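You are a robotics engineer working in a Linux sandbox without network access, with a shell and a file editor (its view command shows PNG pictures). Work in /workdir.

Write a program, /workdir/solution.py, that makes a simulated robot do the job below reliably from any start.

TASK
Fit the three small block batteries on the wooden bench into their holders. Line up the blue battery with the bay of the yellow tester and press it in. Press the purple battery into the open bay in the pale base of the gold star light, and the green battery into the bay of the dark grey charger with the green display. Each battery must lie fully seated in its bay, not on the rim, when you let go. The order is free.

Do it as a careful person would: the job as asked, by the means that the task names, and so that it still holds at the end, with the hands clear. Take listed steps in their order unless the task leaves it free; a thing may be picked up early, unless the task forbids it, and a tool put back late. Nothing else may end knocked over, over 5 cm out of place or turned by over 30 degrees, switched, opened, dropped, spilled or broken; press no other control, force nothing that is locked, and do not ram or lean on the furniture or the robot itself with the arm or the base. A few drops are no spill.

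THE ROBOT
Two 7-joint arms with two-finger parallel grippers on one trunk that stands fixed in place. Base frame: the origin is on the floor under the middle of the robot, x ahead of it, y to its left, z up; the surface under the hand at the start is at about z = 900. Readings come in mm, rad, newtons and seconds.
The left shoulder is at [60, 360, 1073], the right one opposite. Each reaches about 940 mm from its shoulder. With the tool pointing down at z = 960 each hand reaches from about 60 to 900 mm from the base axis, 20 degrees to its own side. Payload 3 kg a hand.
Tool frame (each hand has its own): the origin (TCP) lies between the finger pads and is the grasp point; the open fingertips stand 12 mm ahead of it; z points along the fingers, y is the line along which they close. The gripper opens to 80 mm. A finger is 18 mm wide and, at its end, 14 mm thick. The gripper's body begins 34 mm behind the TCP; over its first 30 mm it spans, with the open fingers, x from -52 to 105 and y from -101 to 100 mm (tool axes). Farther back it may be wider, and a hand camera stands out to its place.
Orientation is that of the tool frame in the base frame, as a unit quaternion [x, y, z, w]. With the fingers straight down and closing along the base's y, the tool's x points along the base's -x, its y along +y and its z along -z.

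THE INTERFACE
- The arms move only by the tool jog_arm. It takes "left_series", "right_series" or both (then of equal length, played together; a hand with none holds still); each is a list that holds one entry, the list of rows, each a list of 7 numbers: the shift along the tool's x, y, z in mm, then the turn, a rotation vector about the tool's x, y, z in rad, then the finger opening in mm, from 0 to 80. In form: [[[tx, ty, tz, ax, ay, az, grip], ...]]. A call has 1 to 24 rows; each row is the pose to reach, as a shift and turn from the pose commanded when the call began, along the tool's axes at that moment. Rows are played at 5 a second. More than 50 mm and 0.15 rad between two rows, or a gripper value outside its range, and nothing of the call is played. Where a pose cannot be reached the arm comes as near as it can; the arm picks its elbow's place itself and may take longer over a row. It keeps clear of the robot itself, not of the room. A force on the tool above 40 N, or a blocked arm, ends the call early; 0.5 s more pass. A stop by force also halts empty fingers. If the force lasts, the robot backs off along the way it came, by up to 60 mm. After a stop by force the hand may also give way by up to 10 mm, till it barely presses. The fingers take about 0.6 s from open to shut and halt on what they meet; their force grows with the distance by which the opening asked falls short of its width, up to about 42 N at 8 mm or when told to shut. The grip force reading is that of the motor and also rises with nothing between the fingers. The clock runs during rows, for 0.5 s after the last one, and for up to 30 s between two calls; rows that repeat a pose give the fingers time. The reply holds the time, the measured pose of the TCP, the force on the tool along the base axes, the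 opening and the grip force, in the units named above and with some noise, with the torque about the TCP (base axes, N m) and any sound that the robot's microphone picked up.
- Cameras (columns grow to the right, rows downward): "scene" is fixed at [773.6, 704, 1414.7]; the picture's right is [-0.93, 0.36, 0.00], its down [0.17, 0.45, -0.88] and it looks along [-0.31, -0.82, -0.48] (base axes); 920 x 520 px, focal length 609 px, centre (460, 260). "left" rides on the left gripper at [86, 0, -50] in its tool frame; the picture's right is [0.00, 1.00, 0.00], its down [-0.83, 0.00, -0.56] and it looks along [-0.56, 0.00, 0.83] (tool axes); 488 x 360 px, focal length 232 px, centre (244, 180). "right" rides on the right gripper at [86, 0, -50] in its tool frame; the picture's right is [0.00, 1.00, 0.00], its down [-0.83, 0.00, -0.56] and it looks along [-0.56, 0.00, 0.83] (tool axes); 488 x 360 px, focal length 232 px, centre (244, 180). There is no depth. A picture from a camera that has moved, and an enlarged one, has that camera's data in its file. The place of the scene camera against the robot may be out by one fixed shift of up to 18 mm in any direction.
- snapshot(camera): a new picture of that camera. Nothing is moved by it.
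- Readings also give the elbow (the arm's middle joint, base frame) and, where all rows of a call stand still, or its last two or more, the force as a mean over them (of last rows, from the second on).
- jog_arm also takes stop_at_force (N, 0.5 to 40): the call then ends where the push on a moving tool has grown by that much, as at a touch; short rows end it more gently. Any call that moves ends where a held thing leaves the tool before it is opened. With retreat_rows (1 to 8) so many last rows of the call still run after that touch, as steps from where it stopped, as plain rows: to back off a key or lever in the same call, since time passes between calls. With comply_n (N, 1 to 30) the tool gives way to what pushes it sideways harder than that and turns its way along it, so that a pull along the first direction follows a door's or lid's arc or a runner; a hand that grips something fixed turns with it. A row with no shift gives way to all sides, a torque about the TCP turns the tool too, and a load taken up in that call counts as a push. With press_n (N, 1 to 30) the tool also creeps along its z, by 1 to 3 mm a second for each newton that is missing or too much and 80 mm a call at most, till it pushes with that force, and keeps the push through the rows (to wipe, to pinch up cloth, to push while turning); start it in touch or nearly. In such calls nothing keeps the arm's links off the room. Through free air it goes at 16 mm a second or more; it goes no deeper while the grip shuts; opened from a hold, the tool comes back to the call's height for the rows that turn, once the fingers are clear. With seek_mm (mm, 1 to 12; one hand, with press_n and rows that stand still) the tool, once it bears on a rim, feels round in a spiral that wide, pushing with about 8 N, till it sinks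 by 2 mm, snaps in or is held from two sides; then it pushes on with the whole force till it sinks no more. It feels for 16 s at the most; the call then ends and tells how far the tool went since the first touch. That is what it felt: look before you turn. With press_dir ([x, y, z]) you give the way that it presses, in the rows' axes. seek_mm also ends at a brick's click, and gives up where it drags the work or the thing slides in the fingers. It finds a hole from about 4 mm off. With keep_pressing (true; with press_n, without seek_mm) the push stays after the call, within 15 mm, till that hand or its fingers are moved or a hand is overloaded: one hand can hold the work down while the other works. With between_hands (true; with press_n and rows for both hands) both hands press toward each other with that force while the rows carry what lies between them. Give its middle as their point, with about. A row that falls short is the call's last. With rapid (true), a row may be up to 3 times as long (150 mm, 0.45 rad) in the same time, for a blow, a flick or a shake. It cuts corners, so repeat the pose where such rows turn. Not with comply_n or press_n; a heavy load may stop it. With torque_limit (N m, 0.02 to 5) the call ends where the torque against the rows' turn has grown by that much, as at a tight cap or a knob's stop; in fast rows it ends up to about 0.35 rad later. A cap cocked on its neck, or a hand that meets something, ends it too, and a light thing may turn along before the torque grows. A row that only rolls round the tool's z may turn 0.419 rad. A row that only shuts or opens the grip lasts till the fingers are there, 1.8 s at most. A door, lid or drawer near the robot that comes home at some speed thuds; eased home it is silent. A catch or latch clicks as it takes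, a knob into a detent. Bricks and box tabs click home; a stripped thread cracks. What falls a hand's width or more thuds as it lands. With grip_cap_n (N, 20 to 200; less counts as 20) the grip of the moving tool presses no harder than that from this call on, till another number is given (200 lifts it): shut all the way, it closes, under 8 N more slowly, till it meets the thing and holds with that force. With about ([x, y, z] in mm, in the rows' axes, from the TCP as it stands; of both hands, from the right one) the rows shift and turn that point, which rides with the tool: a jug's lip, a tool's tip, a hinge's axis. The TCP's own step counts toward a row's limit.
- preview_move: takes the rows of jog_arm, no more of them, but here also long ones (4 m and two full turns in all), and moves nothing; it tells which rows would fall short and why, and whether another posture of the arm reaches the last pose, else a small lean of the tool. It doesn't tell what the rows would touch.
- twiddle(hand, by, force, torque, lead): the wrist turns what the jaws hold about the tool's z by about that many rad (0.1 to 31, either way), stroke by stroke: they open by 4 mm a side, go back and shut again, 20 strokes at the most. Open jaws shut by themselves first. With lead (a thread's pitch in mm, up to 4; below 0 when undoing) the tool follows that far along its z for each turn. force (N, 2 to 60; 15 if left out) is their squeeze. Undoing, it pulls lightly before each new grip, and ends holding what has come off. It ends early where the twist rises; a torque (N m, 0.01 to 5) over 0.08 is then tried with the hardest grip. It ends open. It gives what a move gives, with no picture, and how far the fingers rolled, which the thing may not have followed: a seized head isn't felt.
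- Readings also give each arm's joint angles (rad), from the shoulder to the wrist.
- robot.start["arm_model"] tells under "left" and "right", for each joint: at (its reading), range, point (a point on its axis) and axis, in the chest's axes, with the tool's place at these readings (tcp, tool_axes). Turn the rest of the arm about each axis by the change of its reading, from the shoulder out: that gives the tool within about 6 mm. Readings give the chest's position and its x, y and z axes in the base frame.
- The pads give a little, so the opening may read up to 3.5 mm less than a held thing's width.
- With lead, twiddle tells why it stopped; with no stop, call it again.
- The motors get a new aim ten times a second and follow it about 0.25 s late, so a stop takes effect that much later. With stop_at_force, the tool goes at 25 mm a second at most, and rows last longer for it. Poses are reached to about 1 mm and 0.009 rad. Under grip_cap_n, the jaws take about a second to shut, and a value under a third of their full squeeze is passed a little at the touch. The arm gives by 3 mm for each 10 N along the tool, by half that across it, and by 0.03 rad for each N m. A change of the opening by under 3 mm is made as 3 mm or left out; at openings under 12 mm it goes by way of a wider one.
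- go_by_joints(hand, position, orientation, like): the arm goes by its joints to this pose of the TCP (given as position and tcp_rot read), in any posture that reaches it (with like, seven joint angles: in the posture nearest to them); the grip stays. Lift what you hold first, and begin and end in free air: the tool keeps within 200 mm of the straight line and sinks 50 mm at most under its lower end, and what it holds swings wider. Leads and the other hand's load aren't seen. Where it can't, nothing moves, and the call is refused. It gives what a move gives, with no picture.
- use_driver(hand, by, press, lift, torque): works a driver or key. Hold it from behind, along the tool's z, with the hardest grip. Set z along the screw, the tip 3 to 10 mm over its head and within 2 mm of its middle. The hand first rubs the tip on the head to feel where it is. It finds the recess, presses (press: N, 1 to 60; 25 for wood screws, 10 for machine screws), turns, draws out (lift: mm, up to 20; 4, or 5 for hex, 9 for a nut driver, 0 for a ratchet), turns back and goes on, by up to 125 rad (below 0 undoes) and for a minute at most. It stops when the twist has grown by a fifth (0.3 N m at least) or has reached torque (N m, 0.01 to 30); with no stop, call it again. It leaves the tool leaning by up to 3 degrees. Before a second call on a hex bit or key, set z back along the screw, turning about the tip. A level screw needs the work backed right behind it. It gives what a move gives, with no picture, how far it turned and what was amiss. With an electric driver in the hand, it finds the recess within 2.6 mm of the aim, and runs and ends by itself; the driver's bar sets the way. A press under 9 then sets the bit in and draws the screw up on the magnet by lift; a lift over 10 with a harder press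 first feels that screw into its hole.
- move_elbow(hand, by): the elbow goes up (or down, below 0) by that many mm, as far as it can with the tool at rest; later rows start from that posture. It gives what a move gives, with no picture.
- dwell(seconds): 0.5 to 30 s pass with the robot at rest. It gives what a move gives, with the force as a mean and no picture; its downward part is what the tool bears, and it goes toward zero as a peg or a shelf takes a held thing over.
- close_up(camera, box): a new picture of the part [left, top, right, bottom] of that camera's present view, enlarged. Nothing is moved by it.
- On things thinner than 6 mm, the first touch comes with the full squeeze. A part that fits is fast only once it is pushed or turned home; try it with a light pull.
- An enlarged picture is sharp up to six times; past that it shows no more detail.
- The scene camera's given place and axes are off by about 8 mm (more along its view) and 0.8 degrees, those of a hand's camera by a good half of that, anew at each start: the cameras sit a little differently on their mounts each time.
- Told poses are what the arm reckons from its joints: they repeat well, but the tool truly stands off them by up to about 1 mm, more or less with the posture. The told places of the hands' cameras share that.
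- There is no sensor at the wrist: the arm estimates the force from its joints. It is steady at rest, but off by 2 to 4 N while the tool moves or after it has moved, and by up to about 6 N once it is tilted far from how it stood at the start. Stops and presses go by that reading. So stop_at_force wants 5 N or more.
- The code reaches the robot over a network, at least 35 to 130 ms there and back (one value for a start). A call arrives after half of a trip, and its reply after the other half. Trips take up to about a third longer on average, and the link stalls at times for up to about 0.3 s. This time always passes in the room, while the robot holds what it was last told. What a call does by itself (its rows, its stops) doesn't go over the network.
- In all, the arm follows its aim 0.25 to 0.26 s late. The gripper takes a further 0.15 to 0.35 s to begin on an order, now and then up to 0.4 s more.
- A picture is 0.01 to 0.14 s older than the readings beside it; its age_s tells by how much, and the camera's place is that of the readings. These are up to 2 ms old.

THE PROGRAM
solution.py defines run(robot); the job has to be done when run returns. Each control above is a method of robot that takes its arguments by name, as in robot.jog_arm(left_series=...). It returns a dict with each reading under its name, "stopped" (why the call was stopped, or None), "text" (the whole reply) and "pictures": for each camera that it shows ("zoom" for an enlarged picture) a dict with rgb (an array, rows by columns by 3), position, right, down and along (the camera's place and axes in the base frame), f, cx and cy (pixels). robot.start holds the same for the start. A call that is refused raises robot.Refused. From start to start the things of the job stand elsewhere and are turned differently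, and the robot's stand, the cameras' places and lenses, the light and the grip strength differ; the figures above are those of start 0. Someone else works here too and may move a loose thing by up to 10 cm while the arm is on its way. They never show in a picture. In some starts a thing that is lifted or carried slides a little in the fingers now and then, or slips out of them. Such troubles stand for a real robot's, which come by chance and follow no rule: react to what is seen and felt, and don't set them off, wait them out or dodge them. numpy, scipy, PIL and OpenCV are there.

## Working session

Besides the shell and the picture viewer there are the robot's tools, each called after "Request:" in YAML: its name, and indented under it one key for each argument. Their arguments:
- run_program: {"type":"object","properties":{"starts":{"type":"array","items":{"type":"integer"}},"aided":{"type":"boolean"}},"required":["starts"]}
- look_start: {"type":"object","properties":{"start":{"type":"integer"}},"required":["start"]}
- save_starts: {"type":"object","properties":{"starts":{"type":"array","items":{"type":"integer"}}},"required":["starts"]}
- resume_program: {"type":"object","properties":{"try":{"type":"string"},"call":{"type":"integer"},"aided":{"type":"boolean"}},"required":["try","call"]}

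Start 0 reads:
clock: 0.0
left_position: [487.1, 180.1, 1212.0]
left_tcp_rot: [0.002, 1.0, 0.0, 0.0]
left_force: [0.0, 0.0, 0.0]
left_wrist_torque: [0.0, 0.0, 0.0]
left_gripper_width: 80.0
left_gripper_force: 0.0
left_joint angles: [0.216, -0.311, 0.155, 2.039, 0.047, 1.412, 0.354]
left_elbow: [38.8, 351.9, 1399.1]
right_position: [537.2, -240.6, 1173.2]
right_tcp_rot: [0.0, 1.0, 0.0, 0.0]
right_force: [0.0, 0.0, 0.0]
right_wrist_torque: [0.0, 0.0, 0.0]
right_gripper_width: 80.0
right_gripper_force: 0.0
right_joint angles: [0.101, -0.22, 0.131, 2.049, 0.03, 1.311, 0.222]
right_elbow: [69.1, -348.0, 1399.0]
chest position: [0.1, 0.2, 1072.9]
chest axes: [[1.0, -0.0004, 0.0], [0.0004, 1.0, 0.0], [0.0, 0.0, 1.0]]
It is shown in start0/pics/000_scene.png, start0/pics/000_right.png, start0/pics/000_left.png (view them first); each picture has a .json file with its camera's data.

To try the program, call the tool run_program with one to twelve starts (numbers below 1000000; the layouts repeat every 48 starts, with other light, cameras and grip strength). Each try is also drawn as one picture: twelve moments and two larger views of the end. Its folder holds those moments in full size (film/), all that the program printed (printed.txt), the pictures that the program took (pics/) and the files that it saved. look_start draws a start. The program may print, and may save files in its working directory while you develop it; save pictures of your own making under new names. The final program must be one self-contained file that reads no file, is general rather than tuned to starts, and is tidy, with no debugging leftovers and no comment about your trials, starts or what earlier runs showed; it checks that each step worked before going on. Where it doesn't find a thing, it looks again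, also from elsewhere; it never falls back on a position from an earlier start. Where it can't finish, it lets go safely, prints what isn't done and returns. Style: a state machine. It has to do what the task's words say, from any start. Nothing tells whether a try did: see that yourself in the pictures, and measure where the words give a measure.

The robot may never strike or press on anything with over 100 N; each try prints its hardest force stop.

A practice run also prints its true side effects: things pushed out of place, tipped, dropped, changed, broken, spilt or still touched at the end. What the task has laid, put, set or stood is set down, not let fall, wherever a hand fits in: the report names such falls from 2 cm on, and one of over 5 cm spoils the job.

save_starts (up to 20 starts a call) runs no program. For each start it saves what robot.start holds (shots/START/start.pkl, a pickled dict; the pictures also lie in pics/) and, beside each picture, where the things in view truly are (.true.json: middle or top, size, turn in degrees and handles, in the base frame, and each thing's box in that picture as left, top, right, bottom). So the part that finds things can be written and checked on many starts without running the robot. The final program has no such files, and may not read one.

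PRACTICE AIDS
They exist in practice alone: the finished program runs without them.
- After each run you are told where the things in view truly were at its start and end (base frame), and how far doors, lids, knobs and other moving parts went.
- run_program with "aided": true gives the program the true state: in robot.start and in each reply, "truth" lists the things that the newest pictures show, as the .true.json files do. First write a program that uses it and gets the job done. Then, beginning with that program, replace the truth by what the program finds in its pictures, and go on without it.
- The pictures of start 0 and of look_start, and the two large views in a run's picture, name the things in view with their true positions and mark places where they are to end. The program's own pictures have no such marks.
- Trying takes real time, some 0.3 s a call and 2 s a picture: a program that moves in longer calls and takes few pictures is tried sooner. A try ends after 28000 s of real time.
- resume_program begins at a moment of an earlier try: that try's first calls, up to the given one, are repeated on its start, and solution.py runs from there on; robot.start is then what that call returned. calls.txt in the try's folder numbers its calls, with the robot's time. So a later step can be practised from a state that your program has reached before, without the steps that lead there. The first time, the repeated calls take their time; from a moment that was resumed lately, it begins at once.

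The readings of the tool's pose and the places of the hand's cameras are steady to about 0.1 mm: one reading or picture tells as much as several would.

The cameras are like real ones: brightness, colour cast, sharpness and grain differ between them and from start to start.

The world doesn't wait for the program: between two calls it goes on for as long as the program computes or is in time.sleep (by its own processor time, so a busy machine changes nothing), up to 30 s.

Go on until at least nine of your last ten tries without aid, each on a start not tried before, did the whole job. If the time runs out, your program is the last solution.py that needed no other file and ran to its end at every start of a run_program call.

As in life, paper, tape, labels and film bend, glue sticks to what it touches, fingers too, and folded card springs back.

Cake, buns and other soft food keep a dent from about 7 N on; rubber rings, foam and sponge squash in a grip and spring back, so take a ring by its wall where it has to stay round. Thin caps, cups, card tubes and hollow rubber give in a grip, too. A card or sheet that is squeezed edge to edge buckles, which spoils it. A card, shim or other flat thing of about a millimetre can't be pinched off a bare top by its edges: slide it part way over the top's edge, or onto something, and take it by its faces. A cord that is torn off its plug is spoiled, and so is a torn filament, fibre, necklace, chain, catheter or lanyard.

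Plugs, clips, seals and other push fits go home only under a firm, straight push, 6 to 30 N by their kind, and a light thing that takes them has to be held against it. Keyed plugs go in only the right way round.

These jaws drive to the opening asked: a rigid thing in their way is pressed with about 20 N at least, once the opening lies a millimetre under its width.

```bash
cd /workdir; ls -laR . | head -50; cat start0/pics/*.json; nproc; free -g; python3 -c "import cv2, numpy, scipy; print(cv2.__version__, numpy.__version__, scipy.__version__)"; python3 --version
```

```text
.:
total 16
drwxr-xr-x  4 agent agent 4096 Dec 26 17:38 .
drwxr-xr-x 22 root  root  4096 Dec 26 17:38 ..
drwxr-xr-x  2 agent agent 4096 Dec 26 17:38 pics
drwxr-xr-x  3 agent agent 4096 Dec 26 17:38 start0

./pics:
total 8
drwxr-xr-x 2 agent agent 4096 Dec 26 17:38 .
drwxr-xr-x 4 agent agent 4096 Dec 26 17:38 ..

./start0:
total 12
drwxr-xr-x 3 agent agent 4096 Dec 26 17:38 .
drwxr-xr-x 4 agent agent 4096 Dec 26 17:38 ..
drwxr-xr-x 2 agent agent 4096 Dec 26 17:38 pics

./start0/pics:
total 1268
drwxr-xr-x 2 agent agent   4096 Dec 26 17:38 .
drwxr-xr-x 3 agent agent   4096 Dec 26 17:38 ..
-rw-r--r-- 1 agent agent    194 Jan  1  1970 000_left.json
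-rw-r--r-- 1 agent agent 259411 Jan  1  1970 000_left.png
-rw-r--r-- 1 agent agent    196 Jan  1  1970 000_right.json
-rw-r--r-- 1 agent agent 270546 Jan  1  1970 000_right.png
-rw-r--r-- 1 agent agent    195 Jan  1  1970 000_scene.json
-rw-r--r-- 1 agent agent 740447 Jan  1  1970 000_scene.png
{"position": [401.2, 179.9, 1262.1], "right": [0.0012, 1.0, -0.0007], "down": [0.827, -0.0006, 0.5623], "along": [0.5623, -0.0013, -0.8269], "f": 232.4, "cx": 244.0, "cy": 180.0, "age_s": 0.119}{"position": [451.1, -240.8, 1223.6], "right": [-0.0009, 1.0, -0.0018], "down": [0.8269, 0.0018, 0.5624], "along": [0.5624, -0.0009, -0.8269], "f": 232.4, "cx": 244.0, "cy": 180.0, "age_s": 0.102}{"position": [773.6, 704.0, 1414.7], "right": [-0.9348, 0.3552, 0.0], "down": [0.1713, 0.451, -0.8759], "along": [-0.3111, -0.8188, -0.4824], "f": 608.9, "cx": 460.0, "cy": 260.0, "age_s": 0.115}2
               total        used        free      shared  buff/cache   available
Mem:               3           0           3           0           0           3
Swap:              0           0           0
4.12.0 2.3.5 1.16.1
Python 3.13.15
```

View /workdir/start0/pics/000_scene.png

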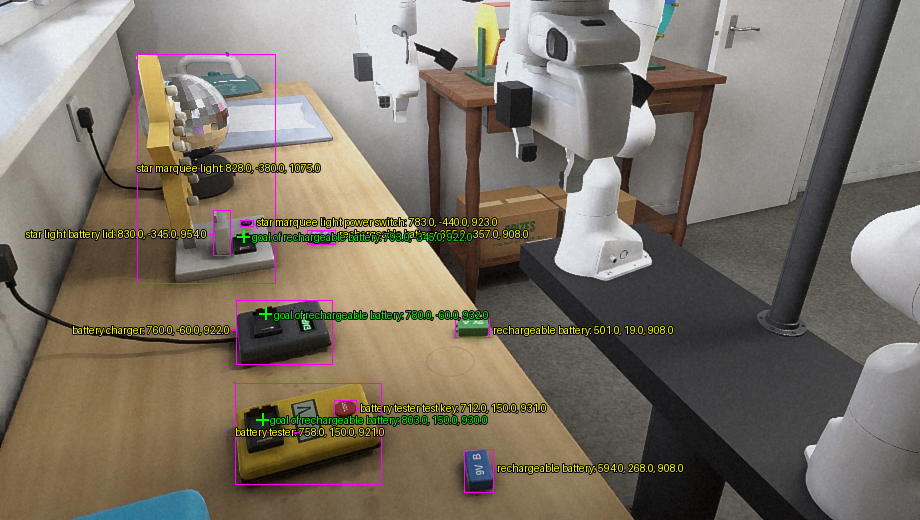

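View /workdir/start0/pics/000_right.png

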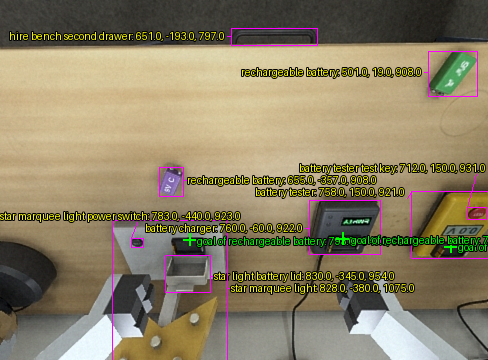

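View /workdir/start0/pics/000_left.png

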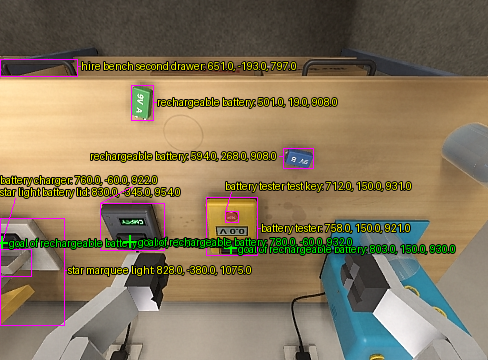

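Request:
save_starts:
  starts: [0,1,2,3,4,5,6,7,8,9,10,11,12,13,14,15,16,17,18,19]

```text
shots/0: start.pkl, pics/000_scene.true.json, pics/000_right.true.json, pics/000_left.true.json
shots/1: start.pkl, pics/000_scene.true.json, pics/000_right.true.json, pics/000_left.true.json
shots/2: start.pkl, pics/000_scene.true.json, pics/000_right.true.json, pics/000_left.true.json
shots/3: start.pkl, pics/000_scene.true.json, pics/000_right.true.json, pics/000_left.true.json
shots/4: start.pkl, pics/000_scene.true.json, pics/000_right.true.json, pics/000_left.true.json
shots/5: start.pkl, pics/000_scene.true.json, pics/000_right.true.json, pics/000_left.true.json
shots/6: start.pkl, pics/000_scene.true.json, pics/000_right.true.json, pics/000_left.true.json
shots/7: start.pkl, pics/000_scene.true.json, pics/000_right.true.json, pics/000_left.true.json
shots/8: start.pkl, pics/000_scene.true.json, pics/000_right.true.json, pics/000_left.true.json
shots/9: start.pkl, pics/000_scene.true.json, pics/000_right.true.json, pics/000_left.true.json
shots/10: start.pkl, pics/000_scene.true.json, pics/000_right.true.json, pics/000_left.true.json
shots/11: start.pkl, pics/000_scene.true.json, pics/000_right.true.json, pics/000_left.true.json
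shots/12: start.pkl, pics/000_scene.true.json, pics/000_right.true.json, pics/000_left.true.json
shots/13: start.pkl, pics/000_scene.true.json, pics/000_right.true.json, pics/000_left.true.json
shots/14: start.pkl, pics/000_scene.true.json, pics/000_right.true.json, pics/000_left.true.json
shots/15: start.pkl, pics/000_scene.true.json, pics/000_right.true.json, pics/000_left.true.json
shots/16: start.pkl, pics/000_scene.true.json, pics/000_right.true.json, pics/000_left.true.json
shots/17: start.pkl, pics/000_scene.true.json, pics/000_right.true.json, pics/000_left.true.json
shots/18: start.pkl, pics/000_scene.true.json, pics/000_right.true.json, pics/000_left.true.json
shots/19: start.pkl, pics/000_scene.true.json, pics/000_right.true.json, pics/000_left.true.json
```

Request:
look_start:
  start: 1

```text
clock: 0.0
left_position: [584.0, 258.0, 1160.7]
left_tcp_rot: [0.001, 1.0, 0.0, 0.0]
left_force: [0.0, 0.0, 0.0]
left_wrist_torque: [0.0, 0.0, 0.0]
left_gripper_width: 80.1
left_gripper_force: 0.1
left_joint angles: [0.11, -0.089, 0.079, 1.941, 0.007, 1.29, 0.187]
left_elbow: [113.0, 348.0, 1395.1]
right_position: [470.8, -247.9, 1186.2]
right_tcp_rot: [0.0, 1.0, 0.0, 0.0]
right_force: [0.0, 0.0, 0.0]
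right_wrist_torque: [0.0, 0.0, 0.0]
right_gripper_width: 80.1
right_gripper_force: 0.0
right_joint angles: [0.115, -0.428, 0.126, 2.21, 0.054, 1.356, 0.218]
right_elbow: [3.2, -356.0, 1394.1]
chest position: [-0.0, 0.0, 1073.0]
chest axes: [[1.0, -0.0004, 0.0], [0.0004, 1.0, 0.0], [0.0, 0.0, 1.0]]
pictures: runs/002_start1/pics/000_scene.png, runs/002_start1/pics/000_right.png, runs/002_start1/pics/000_left.png
```

```bash
cd /workdir; ls -R shots/0 runs; cat shots/0/pics/000_scene.true.json; echo; cat shots/0/pics/000_left.true.json; python3 -c "
import pickle
d=pickle.load(open('shots/0/start.pkl','rb'))
for k,v in d.items():
    if k=='pictures':
        for c,p in v.items(): print(c,{a:(b.shape if a=='rgb' else b) for a,b in p.items()})
    else: print(k,repr(v))
"
```

```text
runs:
002_start1

runs/002_start1:
pics

runs/002_start1/pics:
000_left.json
000_left.png
000_right.json
000_right.png
000_scene.json
000_scene.png

shots/0:
pics
start.pkl

shots/0/pics:
000_left.json
000_left.png
000_left.true.json
000_right.json
000_right.png
000_right.true.json
000_scene.json
000_scene.png
000_scene.true.json
{"time_s": 0.0, "things": [{"name": "rechargeable battery", "centre": [594.0, 268.0, 908.0], "size": [48.0, 26.0, 17.0], "yaw": -103.0, "tilt": 0, "foot_top_z": [900.0, 917.0], "box": [464, 449, 493, 492]}, {"name": "battery tester bay", "top": [803.0, 150.0, 930.0], "size": [54.0, 32.0], "yaw": -90.0}, {"name": "rechargeable battery", "centre": [655.0, -357.0, 908.0], "size": [48.0, 26.0, 17.0], "yaw": 153.0, "tilt": 0, "foot_top_z": [900.0, 917.0], "box": [307, 230, 335, 244]}, {"name": "star light battery bay", "top": [793.0, -345.0, 922.0], "size": [54.0, 32.0], "yaw": -90.0}, {"name": "rechargeable battery", "centre": [501.0, 19.0, 908.0], "size": [48.0, 26.0, 17.0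], "yaw": -18.0, "tilt": 0, "foot_top_z": [900.0, 917.0], "box": [455, 318, 489, 337]}, {"name": "battery charger bay", "top": [780.0, -60.0, 932.0], "size": [54.0, 32.0], "yaw": -90.0}, {"name": "battery tester test key", "centre": [712.0, 150.0, 931.0], "handles": [[712.0, 150.0, 934.0]], "moves": "slides", "axis": [0.0, 0.0, -1.0], "now": -0.0, "shut_open": [0.0, 2.0], "box": [334, 400, 356, 418]}, {"name": "star light battery lid", "centre": [830.0, -345.0, 954.0], "handles": [[830.0, -345.0, 986.0]], "moves": "turns", "axis": [0.0, 1.0, 0.0], "pivot": [820.0, -345.0, 924.0], "now": 85.0, "shut_open": [0.0, 85.0], "box": [213, 210, 230, 255]}, {"name": "star marquee light", "centre": [828.0, -380.0, 1075.0], "size": [285.0, 160.0, 350.0], "yaw": -90.0, "tilt": 0, "foot_top_z": [900.0, 1250.0], "box": [137, 54, 275, 283]}, {"name": "battery charger", "centre": [760.0, -60.0, 922.0], "size": [100.0, 120.0, 44.0], "yaw": -90.0, "tilt": 0, "foot_top_z": [900.0, 944.0], "box": [236, 300, 332, 364]}, {"name": "hire bench second drawer", "centre": [651.0, -193.0, 797.0], "handles": [[456.0, -193.0, 815.0]], "moves": "slides", "axis": [-1.0, 0.0, 0.0], "now": 0.0, "shut_open": [0.0, 320.0]}, {"name": "battery tester", "centre": [758.0, 150.0, 921.0], "size": [100.0, 150.0, 42.0], "yaw": -90.0, "tilt": 0, "foot_top_z": [900.0, 942.0], "box": [235, 383, 381, 484]}, {"name": "star marquee light power switch", "centre": [783.0, -440.0, 923.0], "handles": [[783.0, -440.0, 926.0]], "moves": "slides", "axis": [0.0, 0.0, -1.0], "now": -0.0, "shut_open": [0.0, 2.0], "box": [240, 220, 253, 226]}]}
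{"time_s": 0.0, "things": [{"name": "rechargeable battery", "centre": [594.0, 268.0, 908.0], "size": [48.0, 26.0, 17.0], "yaw": -103.0, "tilt": 0, "foot_top_z": [900.0, 917.0], "box": [283, 148, 313, 168]}, {"name": "battery tester bay", "top": [803.0, 150.0, 930.0], "size": [54.0, 32.0], "yaw": -90.0}, {"name": "rechargeable battery", "centre": [655.0, -357.0, 908.0], "size": [48.0, 26.0, 17.0], "yaw": 153.0, "tilt": 0, "foot_top_z": [900.0, 917.0]}, {"name": "star light battery bay", "top": [793.0, -345.0, 922.0], "size": [54.0, 32.0], "yaw": -90.0}, {"name": "rechargeable battery", "centre": [501.0, 19.0, 908.0], "size": [48.0, 26.0, 17.0], "yaw": -18.0, "tilt": 0, "foot_top_z": [900.0, 917.0], "box": [131, 85, 153, 120]}, {"name": "battery charger bay", "top": [780.0, -60.0, 932.0], "size": [54.0, 32.0], "yaw": -90.0}, {"name": "battery tester test key", "centre": [712.0, 150.0, 931.0], "handles": [[712.0, 150.0, 934.0]], "moves": "slides", "axis": [0.0, 0.0, -1.0], "now": -0.0, "shut_open": [0.0, 2.0], "box": [225, 211, 238, 222]}, {"name": "star light battery lid", "centre": [830.0, -345.0, 954.0], "handles": [[830.0, -345.0, 986.0]], "moves": "turns", "axis": [0.0, 1.0, 0.0], "pivot": [820.0, -345.0, 924.0], "now": 85.0, "shut_open": [0.0, 85.0], "box": [0, 249, 31, 276]}, {"name": "star marquee light", "centre": [828.0, -380.0, 1075.0], "size": [285.0, 160.0, 350.0], "yaw": -90.0, "tilt": 0, "foot_top_z": [900.0, 1250.0], "box": [0, 218, 64, 325]}, {"name": "battery charger", "centre": [760.0, -60.0, 922.0], "size": [100.0, 120.0, 44.0], "yaw": -90.0, "tilt": 0, "foot_top_z": [900.0, 944.0], "box": [100, 203, 164, 250]}, {"name": "hire bench second drawer", "centre": [651.0, -193.0, 797.0], "handles": [[456.0, -193.0, 815.0]], "moves": "slides", "axis": [-1.0, 0.0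, 0.0], "now": 0.0, "shut_open": [0.0, 320.0], "box": [0, 59, 77, 76]}, {"name": "battery tester", "centre": [758.0, 150.0, 921.0], "size": [100.0, 150.0, 42.0], "yaw": -90.0, "tilt": 0, "foot_top_z": [900.0, 942.0], "box": [206, 197, 257, 255]}, {"name": "star marquee light power switch", "centre": [783.0, -440.0, 923.0], "handles": [[783.0, -440.0, 926.0]], "moves": "slides", "axis": [0.0, 0.0, -1.0], "now": -0.0, "shut_open": [0.0, 2.0]}]}stopped None
text 'clock: 0.0\nleft_position: [487.1, 180.1, 1212.0]\nleft_tcp_rot: [0.002, 1.0, 0.0, 0.0]\nleft_force: [0.0, 0.0, 0.0]\nleft_wrist_torque: [0.0, 0.0, 0.0]\nleft_gripper_width: 80.0\nleft_gripper_force: 0.0\nleft_joint angles: [0.216, -0.311, 0.155, 2.039, 0.047, 1.412, 0.354]\nleft_elbow: [38.8, 351.9, 1399.1]\nright_position: [537.2, -240.6, 1173.2]\nright_tcp_rot: [0.0, 1.0, 0.0, 0.0]\nright_force: [0.0, 0.0, 0.0]\nright_wrist_torque: [0.0, 0.0, 0.0]\nright_gripper_width: 80.0\nright_gripper_force: 0.0\nright_joint angles: [0.101, -0.22, 0.131, 2.049, 0.03, 1.311, 0.222]\nright_elbow: [69.1, -348.0, 1399.0]\nchest position: [0.1, 0.2, 1072.9]\nchest axes: [[1.0, -0.0004, 0.0], [0.0004, 1.0, 0.0], [0.0, 0.0, 1.0]]'
clock 0.0
left_position [487.1, 180.1, 1212.0]
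left_tcp_rot [0.002, 1.0, 0.0, 0.0]
left_force [0.0, 0.0, 0.0]
left_wrist_torque [0.0, 0.0, 0.0]
left_gripper_width 80.0
left_gripper_force 0.0
left_joint angles [0.216, -0.311, 0.155, 2.039, 0.047, 1.412, 0.354]
left_elbow [38.8, 351.9, 1399.1]
right_position [537.2, -240.6, 1173.2]
right_tcp_rot [0.0, 1.0, 0.0, 0.0]
right_force [0.0, 0.0, 0.0]
right_wrist_torque [0.0, 0.0, 0.0]
right_gripper_width 80.0
right_gripper_force 0.0
right_joint angles [0.101, -0.22, 0.131, 2.049, 0.03, 1.311, 0.222]
right_elbow [69.1, -348.0, 1399.0]
chest position [0.1, 0.2, 1072.9]
chest axes [[1.0, -0.0004, 0.0], [0.0004, 1.0, 0.0], [0.0, 0.0, 1.0]]
scene {'position': array([ 773.6,  704. , 1414.7]), 'right': array([-0.9348,  0.3552,  0.    ]), 'down': array([ 0.1713,  0.451 , -0.8759]), 'along': array([-0.3111, -0.8188, -0.4824]), 'f': 608.9, 'cx': 460.0, 'cy': 260.0, 'age_s': 0.115, 'rgb': (520, 920, 3)}
right {'position': array([ 451.1, -240.8, 1223.6]), 'right': array([-9.0e-04,  1.0e+00, -1.8e-03]), 'down': array([0.8269, 0.0018, 0.5624]), 'along': array([ 0.5624, -0.0009, -0.8269]), 'f': 232.4, 'cx': 244.0, 'cy': 180.0, 'age_s': 0.102, 'rgb': (360, 488, 3)}
left {'position': array([ 401.2,  179.9, 1262.1]), 'right': array([ 1.2e-03,  1.0e+00, -7.0e-04]), 'down': array([ 8.270e-01, -6.000e-04,  5.623e-01]), 'along': array([ 0.5623, -0.0013, -0.8269]), 'f': 232.4, 'cx': 244.0, 'cy': 180.0, 'age_s': 0.119, 'rgb': (360, 488, 3)}
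arm_model {'left': {'at': [0.21642, -0.31049, 0.15516, 2.03802, 0.04747, 1.41162, 0.3543], 'range': [[-2.86234, 2.86234], [-1.72788, 1.72788], [-2.86234, 2.86234], [0.10472, 3.03687], [-2.86234, 2.86234], [-0.57596, 3.12414], [-3.64774, 2.07694]], 'point': [[60.0, 360.0, 0.0], [60.0, 360.0, 0.0], [-34.3, 380.7, 300.9], [38.7, 351.6, 325.8], [404.9, 211.0, 346.0], [404.9, 211.0, 346.0], [487.3, 180.3, 238.9]], 'axis': [[0.0, 0.0, -1.0], [0.2148, 0.9767, 0.0], [0.2985, -0.0656, -0.9522], [0.3559, 0.9333, 0.0472], [-0.9251, 0.3447, 0.1593], [0.3493, 0.937, 0.0005], [0.0006, -0.0007, 1.0]], 'slides': [False, False, False, False, False, False, False], 'tcp': [487.2, 180.4, 138.9], 'tool_axes': [[-1.0, 0.0025, 0.0006], [0.0025, 1.0, 0.0007], [-0.0006, 0.0007, -1.0]]}, 'right': {'at': [0.10175, -0.22078, 0.1309, 2.04954, 0.02967, 1.31144, 0.22218], 'range': [[-2.86234, 2.86234], [-1.72788, 1.72788], [-2.86234, 2.86234], [0.10472, 3.03687], [-2.86234, 2.86234], [-0.57596, 3.12414], [-3.64774, 2.07694]], 'point': [[60.0, -360.0, 0.0], [60.0, -360.0, 0.0], [-8.8, -367.0, 308.3], [69.5, -348.2, 326.2], [451.6, -259.5, 307.3], [451.6, -259.5, 307.3], [537.4, -240.1, 200.2]], 'axis': [[0.0, 0.0, 1.0], [-0.1016, 0.9948, 0.0], [-0.2178, -0.0222, 0.9757], [-0.2274, 0.9734, -0.0286], [0.9427, 0.2127, -0.2569], [-0.22, 0.9755, 0.0001], [-0.0005, 0.0, -1.0]], 'slides': [False, False, False, False, False, False, False], 'tcp': [537.4, -240.1, 100.2], 'tool_axes': [[-1.0, 0.0004, 0.0005], [0.0004, 1.0, 0.0], [-0.0005, 0.0, -1.0]]}}
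```

View /workdir/runs/002_start1/pics/000_scene.png

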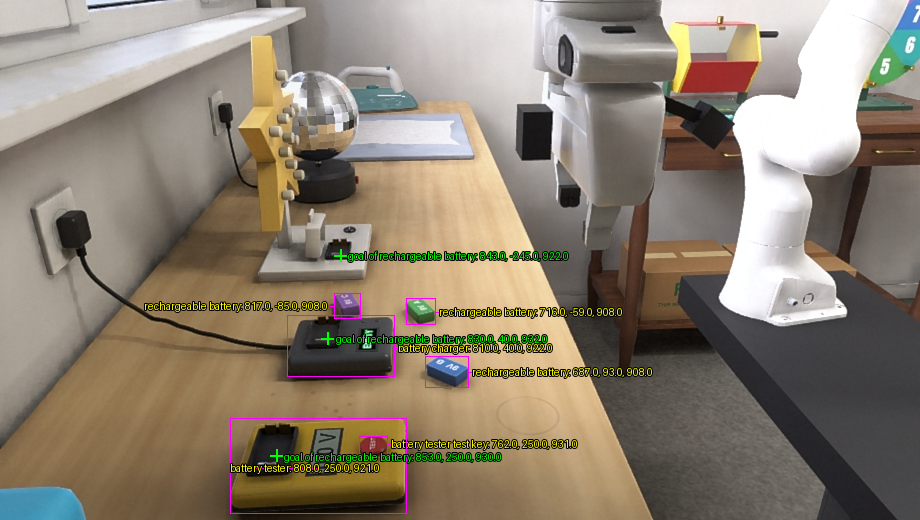

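Request:
save_starts:
  starts: [20,21,22,23,24,25,26,27,28,29,30,31,32,33,34,35,36,37,38,39]

```text
shots/20: start.pkl, pics/000_scene.true.json, pics/000_right.true.json, pics/000_left.true.json
shots/21: start.pkl, pics/000_scene.true.json, pics/000_right.true.json, pics/000_left.true.json
shots/22: start.pkl, pics/000_scene.true.json, pics/000_right.true.json, pics/000_left.true.json
shots/23: start.pkl, pics/000_scene.true.json, pics/000_right.true.json, pics/000_left.true.json
shots/24: start.pkl, pics/000_scene.true.json, pics/000_right.true.json, pics/000_left.true.json
shots/25: start.pkl, pics/000_scene.true.json, pics/000_right.true.json, pics/000_left.true.json
shots/26: start.pkl, pics/000_scene.true.json, pics/000_right.true.json, pics/000_left.true.json
shots/27: start.pkl, pics/000_scene.true.json, pics/000_right.true.json, pics/000_left.true.json
shots/28: start.pkl, pics/000_scene.true.json, pics/000_right.true.json, pics/000_left.true.json
shots/29: start.pkl, pics/000_scene.true.json, pics/000_right.true.json, pics/000_left.true.json
shots/30: start.pkl, pics/000_scene.true.json, pics/000_right.true.json, pics/000_left.true.json
shots/31: start.pkl, pics/000_scene.true.json, pics/000_right.true.json, pics/000_left.true.json
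shots/32: start.pkl, pics/000_scene.true.json, pics/000_right.true.json, pics/000_left.true.json
shots/33: start.pkl, pics/000_scene.true.json, pics/000_right.true.json, pics/000_left.true.json
shots/34: start.pkl, pics/000_scene.true.json, pics/000_right.true.json, pics/000_left.true.json
shots/35: start.pkl, pics/000_scene.true.json, pics/000_right.true.json, pics/000_left.true.json
shots/36: start.pkl, pics/000_scene.true.json, pics/000_right.true.json, pics/000_left.true.json
shots/37: start.pkl, pics/000_scene.true.json, pics/000_right.true.json, pics/000_left.true.json
shots/38: start.pkl, pics/000_scene.true.json, pics/000_right.true.json, pics/000_left.true.json
shots/39: start.pkl, pics/000_scene.true.json, pics/000_right.true.json, pics/000_left.true.json
```

Request:
save_starts:
  starts: [40,41,42,43,44,45,46,47]

```text
shots/40: start.pkl, pics/000_scene.true.json, pics/000_right.true.json, pics/000_left.true.json
shots/41: start.pkl, pics/000_scene.true.json, pics/000_right.true.json, pics/000_left.true.json
shots/42: start.pkl, pics/000_scene.true.json, pics/000_right.true.json, pics/000_left.true.json
shots/43: start.pkl, pics/000_scene.true.json, pics/000_right.true.json, pics/000_left.true.json
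shots/44: start.pkl, pics/000_scene.true.json, pics/000_right.true.json, pics/000_left.true.json
shots/45: start.pkl, pics/000_scene.true.json, pics/000_right.true.json, pics/000_left.true.json
shots/46: start.pkl, pics/000_scene.true.json, pics/000_right.true.json, pics/000_left.true.json
shots/47: start.pkl, pics/000_scene.true.json, pics/000_right.true.json, pics/000_left.true.json
```

```bash
cd /workdir; cat > tab.py <<'E'
import json,pickle,glob
for s in range(48):
    th={}
    bats=[]
    for c in ['scene','left','right']:
        t=json.load(open(f'shots/{s}/pics/000_{c}.true.json'))['things']
        for x in t:
            if x['name']=='rechargeable battery':
                k=(tuple(x['centre']),x['yaw'],x['tilt'])
                if k not in bats: bats.append(k)
            else: th[x['name']]=x
    d=pickle.load(open(f'shots/{s}/start.pkl','rb'))
    f=lambda n: (th[n]['top'],th[n]['yaw']) if n in th else None
    print(s,'T',f('battery tester bay'),'C',f('battery charger bay'),'S',f('star light battery bay'))
    print('    ',bats, 'L',d['left_position'],'R',d['right_position'])
    extra=set(th)-{'battery tester bay','battery charger bay','star light battery bay','battery tester test key','star light battery lid','star marquee light','battery charger','battery tester','star marquee light power switch','hire bench second drawer'}
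    if extra: print('    ',extra)
E
python3 tab.py | sed 's/\.0//g'
```

```text
0 T ([803, 150, 930], -90) C ([780, -60, 932], -90) S ([793, -345, 922], -90)
     [((594, 268, 908), -103, 0), ((655, -357, 908), 153, 0), ((501, 19, 908), -18, 0)] L [487.1, 180.1, 1212] R [537.2, -240.6, 1173.2]
1 T ([853, 250, 930], -90) C ([830, 40, 932], -90) S ([843, -245, 922], -90)
     [((687, 93, 908), -41, 0), ((817, -85, 908), -70, 0), ((716, -59, 908), -66, 0)] L [584, 258, 1160.7] R [470.8, -247.9, 1186.2]
     {'bubble wand wheel', 'hire bench first drawer'}
2 T ([853, 150, 930], -90) C ([830, -60, 932], -90) S ([843, -345, 922], -90)
     [((587, 89, 908), 57, 0), ((578, -441, 908), 134, 0), ((592, -34, 908), -66, 0)] L [588.9, 168.7, 1173.7] R [432.9, -310.4, 1172.3]
     {'bubble wand wheel', 'hire bench first drawer'}
3 T ([903, 200, 930], -90) C ([880, -10, 932], -90) S ([893, -295, 922], -90)
     [((698, 292, 908), -3, 0), ((665, -449, 908), 95, 0), ((646, -194, 908), -9, 0)] L [547.3, 139.1, 1244.5] R [536.9, -295.1, 1210.6]
4 T ([853, 200, 930], -90) C ([830, -10, 932], -90) S ([843, -295, 922], -90)
     [((734, 306, 908), 94, 0), ((572, -382, 908), 91, 0), ((623, 61, 908), -120, 0)] L [619.9, 277.1, 1232.6] R [510.2, -280.4, 1251.5]
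     {'bubble mix beaker', 'bubble feed cup', 'bubble machine power switch', 'bubble wand wheel'}
5 T ([853, 150, 930], -90) C ([830, -60, 932], -90) S ([843, -345, 922], -90)
     [((649, 292, 908), 28, 0), ((533, -251, 908), 108, 0), ((676, 9, 908), -172, 0)] L [628.2, 215.3, 1202.3] R [482.8, -239.7, 1247.9]
     {'bubble mix beaker', 'bubble feed cup', 'bubble wand wheel', 'hire bench first drawer', 'bubble machine power switch'}
6 T ([853, 150, 930], -90) C ([830, -60, 932], -90) S ([843, -345, 922], -90)
     [((609, 209, 908), -14, 0), ((677, -326, 908), -158, 0), ((663, -114, 908), 92, 0)] L [571.5, 179.4, 1206.2] R [435.7, -293.8, 1230.6]
     {'bubble mix beaker', 'bubble machine power switch', 'bubble wand wheel'}
7 T ([853, 200, 930], -90) C ([830, -10, 932], -90) S ([843, -295, 922], -90)
     [((614, 76, 908), -122, 0), ((746, -261, 908), -162, 0), ((780, -132, 908), -97, 0)] L [524.3, 217.6, 1198.4] R [576.8, -379.6, 1203.7]
8 T ([853, 250, 930], -90) C ([830, 40, 932], -90) S ([843, -245, 922], -90)
     [((544, 397, 908), 2, 0), ((571, -239, 908), 127, 0), ((822, 138, 908), -20, 0)] L [478.1, 199.5, 1216.4] R [505.2, -126.5, 1203.6]
9 T ([853, 200, 930], -90) C ([830, -10, 932], -90) S ([843, -295, 922], -90)
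     [((573, 57, 908), -173, 0), ((558, -173, 908), -54, 0), ((665, 105, 908), -58, 0)] L [530.9, 162.6, 1187.4] R [619.8, -321, 1209.1]
10 T ([853, 200, 930], -90) C ([830, -10, 932], -90) S ([843, -295, 922], -90)
     [((539, 25, 908), 101, 0), ((581, -395, 908), -16, 0), ((817, 77, 908), -38, 0)] L [618.1, 263.6, 1152.2] R [441.5, -280.8, 1176.7]
     {'bubble mix beaker', 'bubble machine', 'bubble feed cup', 'bubble wand wheel', 'hire bench first drawer', 'bubble machine power switch'}
11 T ([853, 200, 930], -90) C ([830, -10, 932], -90) S ([843, -295, 922], -90)
     [((809, 289, 908), -165, 0), ((682, 32, 908), 168, 0), ((635, -157, 908), -169, 0)] L [534.1, 277.4, 1197.6] R [647.1, -259.9, 1192.9]
     {'bubble mix beaker', 'bubble wand wheel', 'hire bench first drawer'}
12 T ([853, 200, 930], -90) C ([830, -10, 932], -90) S ([843, -295, 922], -90)
     [((772, 358, 908), -62, 0), ((593, -126, 908), 80, 0), ((683, 62, 908), -39, 0)] L [595.1, 250.4, 1250] R [604.9, -171.9, 1193.3]
     {'bubble machine power switch', 'bubble wand wheel'}
13 T ([853, 250, 930], -90) C ([830, 40, 932], -90) S ([843, -245, 922], -90)
     [((709, 160, 908), 146, 0), ((759, -221, 908), -115, 0), ((642, -151, 908), -104, 0)] L [512.8, 147, 1239.1] R [535.5, -307.6, 1202.3]
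14 T ([803, 150, 930], -90) C ([780, -60, 932], -90) S ([793, -345, 922], -90)
     [((648, 254, 908), 8, 0), ((679, -477, 908), 71, 0), ((627, -223, 908), -67, 0)] L [602.9, 167.9, 1248.3] R [436.9, -315.4, 1187.7]
     {'bubble wand wheel'}
15 T ([853, 250, 930], -90) C ([830, 40, 932], -90) S ([843, -245, 922], -90)
     [((572, 264, 908), 54, 0), ((684, -162, 908), 164, 0), ((541, -58, 908), 131, 0)] L [545.7, 208.4, 1180.8] R [470.5, -224.8, 1189.9]
16 T ([853, 250, 930], -90) C ([830, 40, 932], -90) S ([843, -245, 922], -90)
     [((549, 425, 908), 92, 0), ((859, -96, 908), -26, 0), ((553, 108, 908), -1, 0)] L [478.6, 288, 1246.1] R [503.5, -111.3, 1164.3]
17 T ([853, 200, 930], -90) C ([830, -10, 932], -90) S ([843, -295, 922], -90)
     [((581, -27, 908), -71, 0), ((612, -249, 908), 4, 0), ((594, -123, 908), -178, 0)] L [623.5, 207.2, 1207.8] R [522.3, -339.5, 1169.7]
     {'bubble wand wheel'}
18 T ([853, 200, 930], -90) C ([830, -10, 932], -90) S ([843, -295, 922], -90)
     [((731, 91, 908), -36, 0), ((728, -391, 908), -156, 0), ((667, -61, 908), 48, 0)] L [517.7, 135.9, 1161.6] R [570.3, -270.4, 1160.5]
19 T ([853, 200, 930], -90) C ([830, -10, 932], -90) S ([843, -295, 922], -90)
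     [((682, -17, 908), -162, 0), ((540, -301, 908), 87, 0), ((569, 111, 908), 174, 0)] L [524.9, 143.8, 1238.9] R [582.3, -241.3, 1216.7]
20 T ([903, 200, 930], -90) C ([880, -10, 932], -90) S ([893, -295, 922], -90)
     [((628, 204, 908), -96, 0), ((664, -119, 908), 15, 0), ((698, 40, 908), -38, 0)] L [609.6, 324.9, 1145.4] R [640.3, -231, 1241.4]
     {'bubble mix beaker', 'bubble feed cup', 'bubble wand wheel', 'hire bench first drawer', 'bubble machine power switch'}
21 T ([803, 150, 930], -90) C ([780, -60, 932], -90) S ([793, -345, 922], -90)
     [((568, 241, 908), -152, 0), ((494, -211, 908), 98, 0), ((517, -49, 908), -107, 0)] L [557.8, 161.9, 1242.1] R [490.5, -213.1, 1234.7]
     {'bubble machine power switch', 'bubble wand wheel'}
22 T ([803, 150, 930], -90) C ([780, -60, 932], -90) S ([793, -345, 922], -90)
     [((540, 76, 908), 3, 0), ((582, -447, 908), 56, 0), ((656, -213, 908), -16, 0)] L [559.3, 62.4, 1253] R [552.9, -410.7, 1162.3]
23 T ([903, 200, 930], -90) C ([880, -10, 932], -90) S ([893, -295, 922], -90)
     [((880, 93, 908), 178, 0), ((653, 12, 908), -137, 0), ((687, -65, 908), 149, 0)] L [601.5, 271.8, 1230.3] R [565.7, -267, 1172.7]
     {'bubble mix beaker', 'bubble machine power switch', 'bubble wand wheel'}
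24 T ([903, 250, 930], -90) C ([880, 40, 932], -90) S ([893, -245, 922], -90)
     [((699, 151, 908), -154, 0), ((653, 52, 908), 30, 0), ((734, 227, 908), 6, 0)] L [628.1, 300.2, 1194.1] R [506.8, -161.2, 1168.2]
     {'bubble mix beaker', 'bubble machine power switch', 'bubble wand wheel', 'hire bench first drawer'}
25 T ([853, 200, 930], -90) C ([830, -10, 932], -90) S ([843, -295, 922], -90)
     [((551, 221, 908), -8, 0), ((746, -313, 908), -2, 0), ((544, -122, 908), -7, 0)] L [591.7, 241.8, 1145.3] R [594.1, -235.1, 1223.2]
     {'bubble mix beaker', 'bubble wand wheel', 'bubble machine power switch', 'hire bench first drawer'}
26 T ([803, 150, 930], -90) C ([780, -60, 932], -90) S ([793, -345, 922], -90)
     [((626, 272, 908), 69, 0), ((552, -409, 908), -145, 0), ((550, -54, 908), 1, 0)] L [586.4, 240.6, 1204.6] R [543.4, -256.9, 1149.3]
     {'bubble mix beaker', 'bubble machine power switch', 'bubble wand wheel'}
27 T ([853, 250, 930], -90) C ([830, 40, 932], -90) S ([843, -245, 922], -90)
     [((838, 338, 908), -26, 0), ((618, -171, 908), 141, 0), ((553, -7, 908), -143, 0)] L [623.1, 270.7, 1159.7] R [513.5, -207.5, 1149.8]
     {'bubble feed cup', 'bubble wand wheel', 'hire bench first drawer'}
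28 T ([853, 200, 930], -90) C ([830, -10, 932], -90) S ([843, -295, 922], -90)
     [((634, 222, 908), 144, 0), ((710, -109, 908), -96, 0), ((711, 2, 908), 115, 0)] L [594.7, 263.6, 1195.3] R [534.4, -254.2, 1230.2]
     {'bubble mix beaker', 'bubble feed cup', 'bubble wand wheel', 'hire bench first drawer', 'bubble machine power switch'}
29 T ([853, 250, 930], -90) C ([830, 40, 932], -90) S ([843, -245, 922], -90)
     [((759, 393, 908), -157, 0), ((572, -220, 908), -142, 0), ((638, -146, 908), -14, 0)] L [551.2, 298.5, 1148] R [550.3, -188.4, 1232.1]
     {'bubble mix beaker', 'bubble wand wheel', 'bubble machine power switch', 'hire bench first drawer'}
30 T ([853, 250, 930], -90) C ([830, 40, 932], -90) S ([843, -245, 922], -90)
     [((641, 186, 908), 157, 0), ((535, -92, 908), -68, 0), ((565, 103, 908), -58, 0)] L [588.6, 284.8, 1246.6] R [509.8, -216.9, 1230]
     {'bubble machine power switch', 'bubble wand wheel'}
31 T ([853, 250, 930], -90) C ([830, 40, 932], -90) S ([843, -245, 922], -90)
     [((595, 419, 908), 95, 0), ((727, -324, 908), -36, 0), ((569, 53, 908), 77, 0)] L [509.9, 263.4, 1154.1] R [543.1, -151.4, 1227.7]
     {'bubble mix beaker', 'hire bench first drawer'}
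32 T ([853, 200, 930], -90) C ([830, -10, 932], -90) S ([843, -295, 922], -90)
     [((715, 352, 908), 75, 0), ((650, -63, 908), -152, 0), ((699, -176, 908), 36, 0)] L [598.6, 233.3, 1147.8] R [559.1, -176.1, 1163.2]
     {'bubble mix beaker', 'bubble wand wheel', 'bubble machine power switch', 'hire bench first drawer'}
33 T ([853, 250, 930], -90) C ([830, 40, 932], -90) S ([843, -245, 922], -90)
     [((578, 454, 908), -8, 0), ((638, -344, 908), 57, 0), ((859, -57, 908), 69, 0)] L [643.4, 264.8, 1251] R [493.3, -172.5, 1147.5]
     {'bubble machine power switch', 'bubble wand wheel'}
34 T ([853, 150, 930], -90) C ([830, -60, 932], -90) S ([843, -345, 922], -90)
     [((661, -111, 908), 139, 0), ((631, -296, 908), -159, 0), ((606, -181, 908), -7, 0)] L [644.6, 181.4, 1168] R [540.5, -438.6, 1187.3]
     {'bubble feed cup', 'bubble machine', 'bubble wand wheel'}
35 T ([803, 150, 930], -90) C ([780, -60, 932], -90) S ([793, -345, 922], -90)
     [((565, 81, 908), 17, 0), ((605, -371, 908), 26, 0), ((524, 8, 908), -113, 0)] L [498.4, 168.8, 1233] R [564.1, -368, 1193.1]
36 T ([853, 200, 930], -90) C ([830, -10, 932], -90) S ([843, -295, 922], -90)
     [((625, 287, 908), -107, 0), ((650, -7, 908), 85, 0), ((691, -126, 908), -67, 0)] L [626.4, 308.4, 1207.3] R [609.7, -258.4, 1250.3]
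     {'bubble mix beaker', 'bubble feed cup', 'bubble wand wheel', 'hire bench first drawer', 'bubble machine power switch'}
37 T ([853, 200, 930], -90) C ([830, -10, 932], -90) S ([843, -295, 922], -90)
     [((553, -66, 908), 92, 0), ((748, -291, 908), 71, 0), ((685, 90, 908), 137, 0)] L [625.3, 186.6, 1167.4] R [546.1, -291.4, 1224.4]
     {'bubble machine power switch', 'bubble wand wheel'}
38 T ([853, 150, 930], -90) C ([830, -60, 932], -90) S ([843, -345, 922], -90)
     [((743, 273, 908), 49, 0), ((714, -103, 908), 105, 0), ((576, 165, 908), 97, 0)] L [596.8, 258.7, 1165.4] R [522, -190.6, 1171.4]
     {'bubble mix beaker', 'bubble machine', 'bubble feed cup', 'bubble wand wheel', 'hire bench first drawer', 'bubble machine power switch'}
39 T ([803, 150, 930], -90) C ([780, -60, 932], -90) S ([793, -345, 922], -90)
     [((797, 22, 908), 9, 0), ((584, -12, 908), 33, 0), ((577, -143, 908), 38, 0)] L [563.3, 180.8, 1173.8] R [552, -285.6, 1242.6]
     {'bubble mix beaker', 'bubble machine power switch', 'bubble wand wheel', 'hire bench first drawer'}
40 T ([903, 150, 930], -90) C ([880, -60, 932], -90) S ([893, -345, 922], -90)
     [((643, 60, 908), 36, 0), ((625, -114, 908), -78, 0), ((691, 130, 908), 99, 0)] L [531, 241.9, 1207.8] R [591.5, -337.4, 1206.5]
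     {'bubble mix beaker'}
41 T ([853, 200, 930], -90) C ([830, -10, 932], -90) S ([843, -295, 922], -90)
     [((706, 90, 908), -13, 0), ((547, -392, 908), 68, 0), ((590, -120, 908), -127, 0)] L [650.8, 176.9, 1171.6] R [478.2, -340, 1149.7]
     {'bubble machine power switch', 'bubble wand wheel'}
42 T ([853, 200, 930], -90) C ([830, -10, 932], -90) S ([843, -295, 922], -90)
     [((599, 234, 908), -124, 0), ((599, -8, 908), -71, 0), ((710, -60, 908), 30, 0)] L [543.4, 202, 1193.7] R [611.9, -262.5, 1147.7]
43 T ([853, 200, 930], -90) C ([830, -10, 932], -90) S ([843, -295, 922], -90)
     [((576, 157, 908), 2, 0), ((666, -241, 908), 166, 0), ((688, 181, 908), 15, 0)] L [509.3, 203.9, 1209.8] R [573.5, -225.5, 1170.9]
44 T ([853, 200, 930], -90) C ([830, -10, 932], -90) S ([843, -295, 922], -90)
     [((617, 257, 908), 78, 0), ((753, -258, 908), 116, 0), ((548, 46, 908), 128, 0)] L [583.8, 284.5, 1170.6] R [512.7, -285.7, 1191.5]
     {'bubble mix beaker', 'bubble feed cup', 'bubble wand wheel', 'hire bench first drawer'}
45 T ([853, 250, 930], -90) C ([830, 40, 932], -90) S ([843, -245, 922], -90)
     [((868, 155, 908), 123, 0), ((548, -91, 908), -164, 0), ((669, -188, 908), 147, 0)] L [509, 233.6, 1178.9] R [556.5, -183.3, 1165.4]
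46 T ([853, 200, 930], -90) C ([830, -10, 932], -90) S ([843, -295, 922], -90)
     [((723, 292, 908), 55, 0), ((534, -196, 908), 70, 0), ((547, -21, 908), 28, 0)] L [541.9, 215, 1184.8] R [643.8, -256.8, 1229.8]
47 T ([853, 150, 930], -90) C ([830, -60, 932], -90) S ([843, -345, 922], -90)
     [((599, 243, 908), -89, 0), ((617, -455, 908), -70, 0), ((549, 70, 908), 149, 0)] L [495.7, 140, 1150.6] R [558.7, -287.6, 1190.4]
```

```bash
cd /workdir; mkdir -p v; cat > mont.py <<'E'
import sys,cv2,numpy as np
def mont(files,cols,out,scale=1.0):
    ims=[cv2.imread(f) for f in files]
    ims=[cv2.resize(i,None,fx=scale,fy=scale,interpolation=cv2.INTER_AREA if scale<1 else cv2.INTER_CUBIC) for i in ims]
    h=max(i.shape[0] for i in ims); w=max(i.shape[1] for i in ims)
    rows=(len(ims)+cols-1)//cols
    M=np.zeros((rows*h,cols*w,3),np.uint8)
    for k,i in enumerate(ims):
        M[(k//cols)*h:(k//cols)*h+i.shape[0],(k%cols)*w:(k%cols)*w+i.shape[1]]=i
    cv2.imwrite(out,M)
if __name__=='__main__':
    mont(sys.argv[4:],int(sys.argv[2]),sys.argv[1],float(sys.argv[3]))
E
python3 mont.py v/a.png 3 0.66 $(for s in 2 3 4 5 6 7 8 9 10 11 12 13; do echo shots/$s/pics/000_scene.png; done)
python3 mont.py v/b.png 4 1 $(for s in 2 3 4 5 6 7; do echo shots/$s/pics/000_right.png shots/$s/pics/000_left.png; done)
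```

```text
(no output)
```

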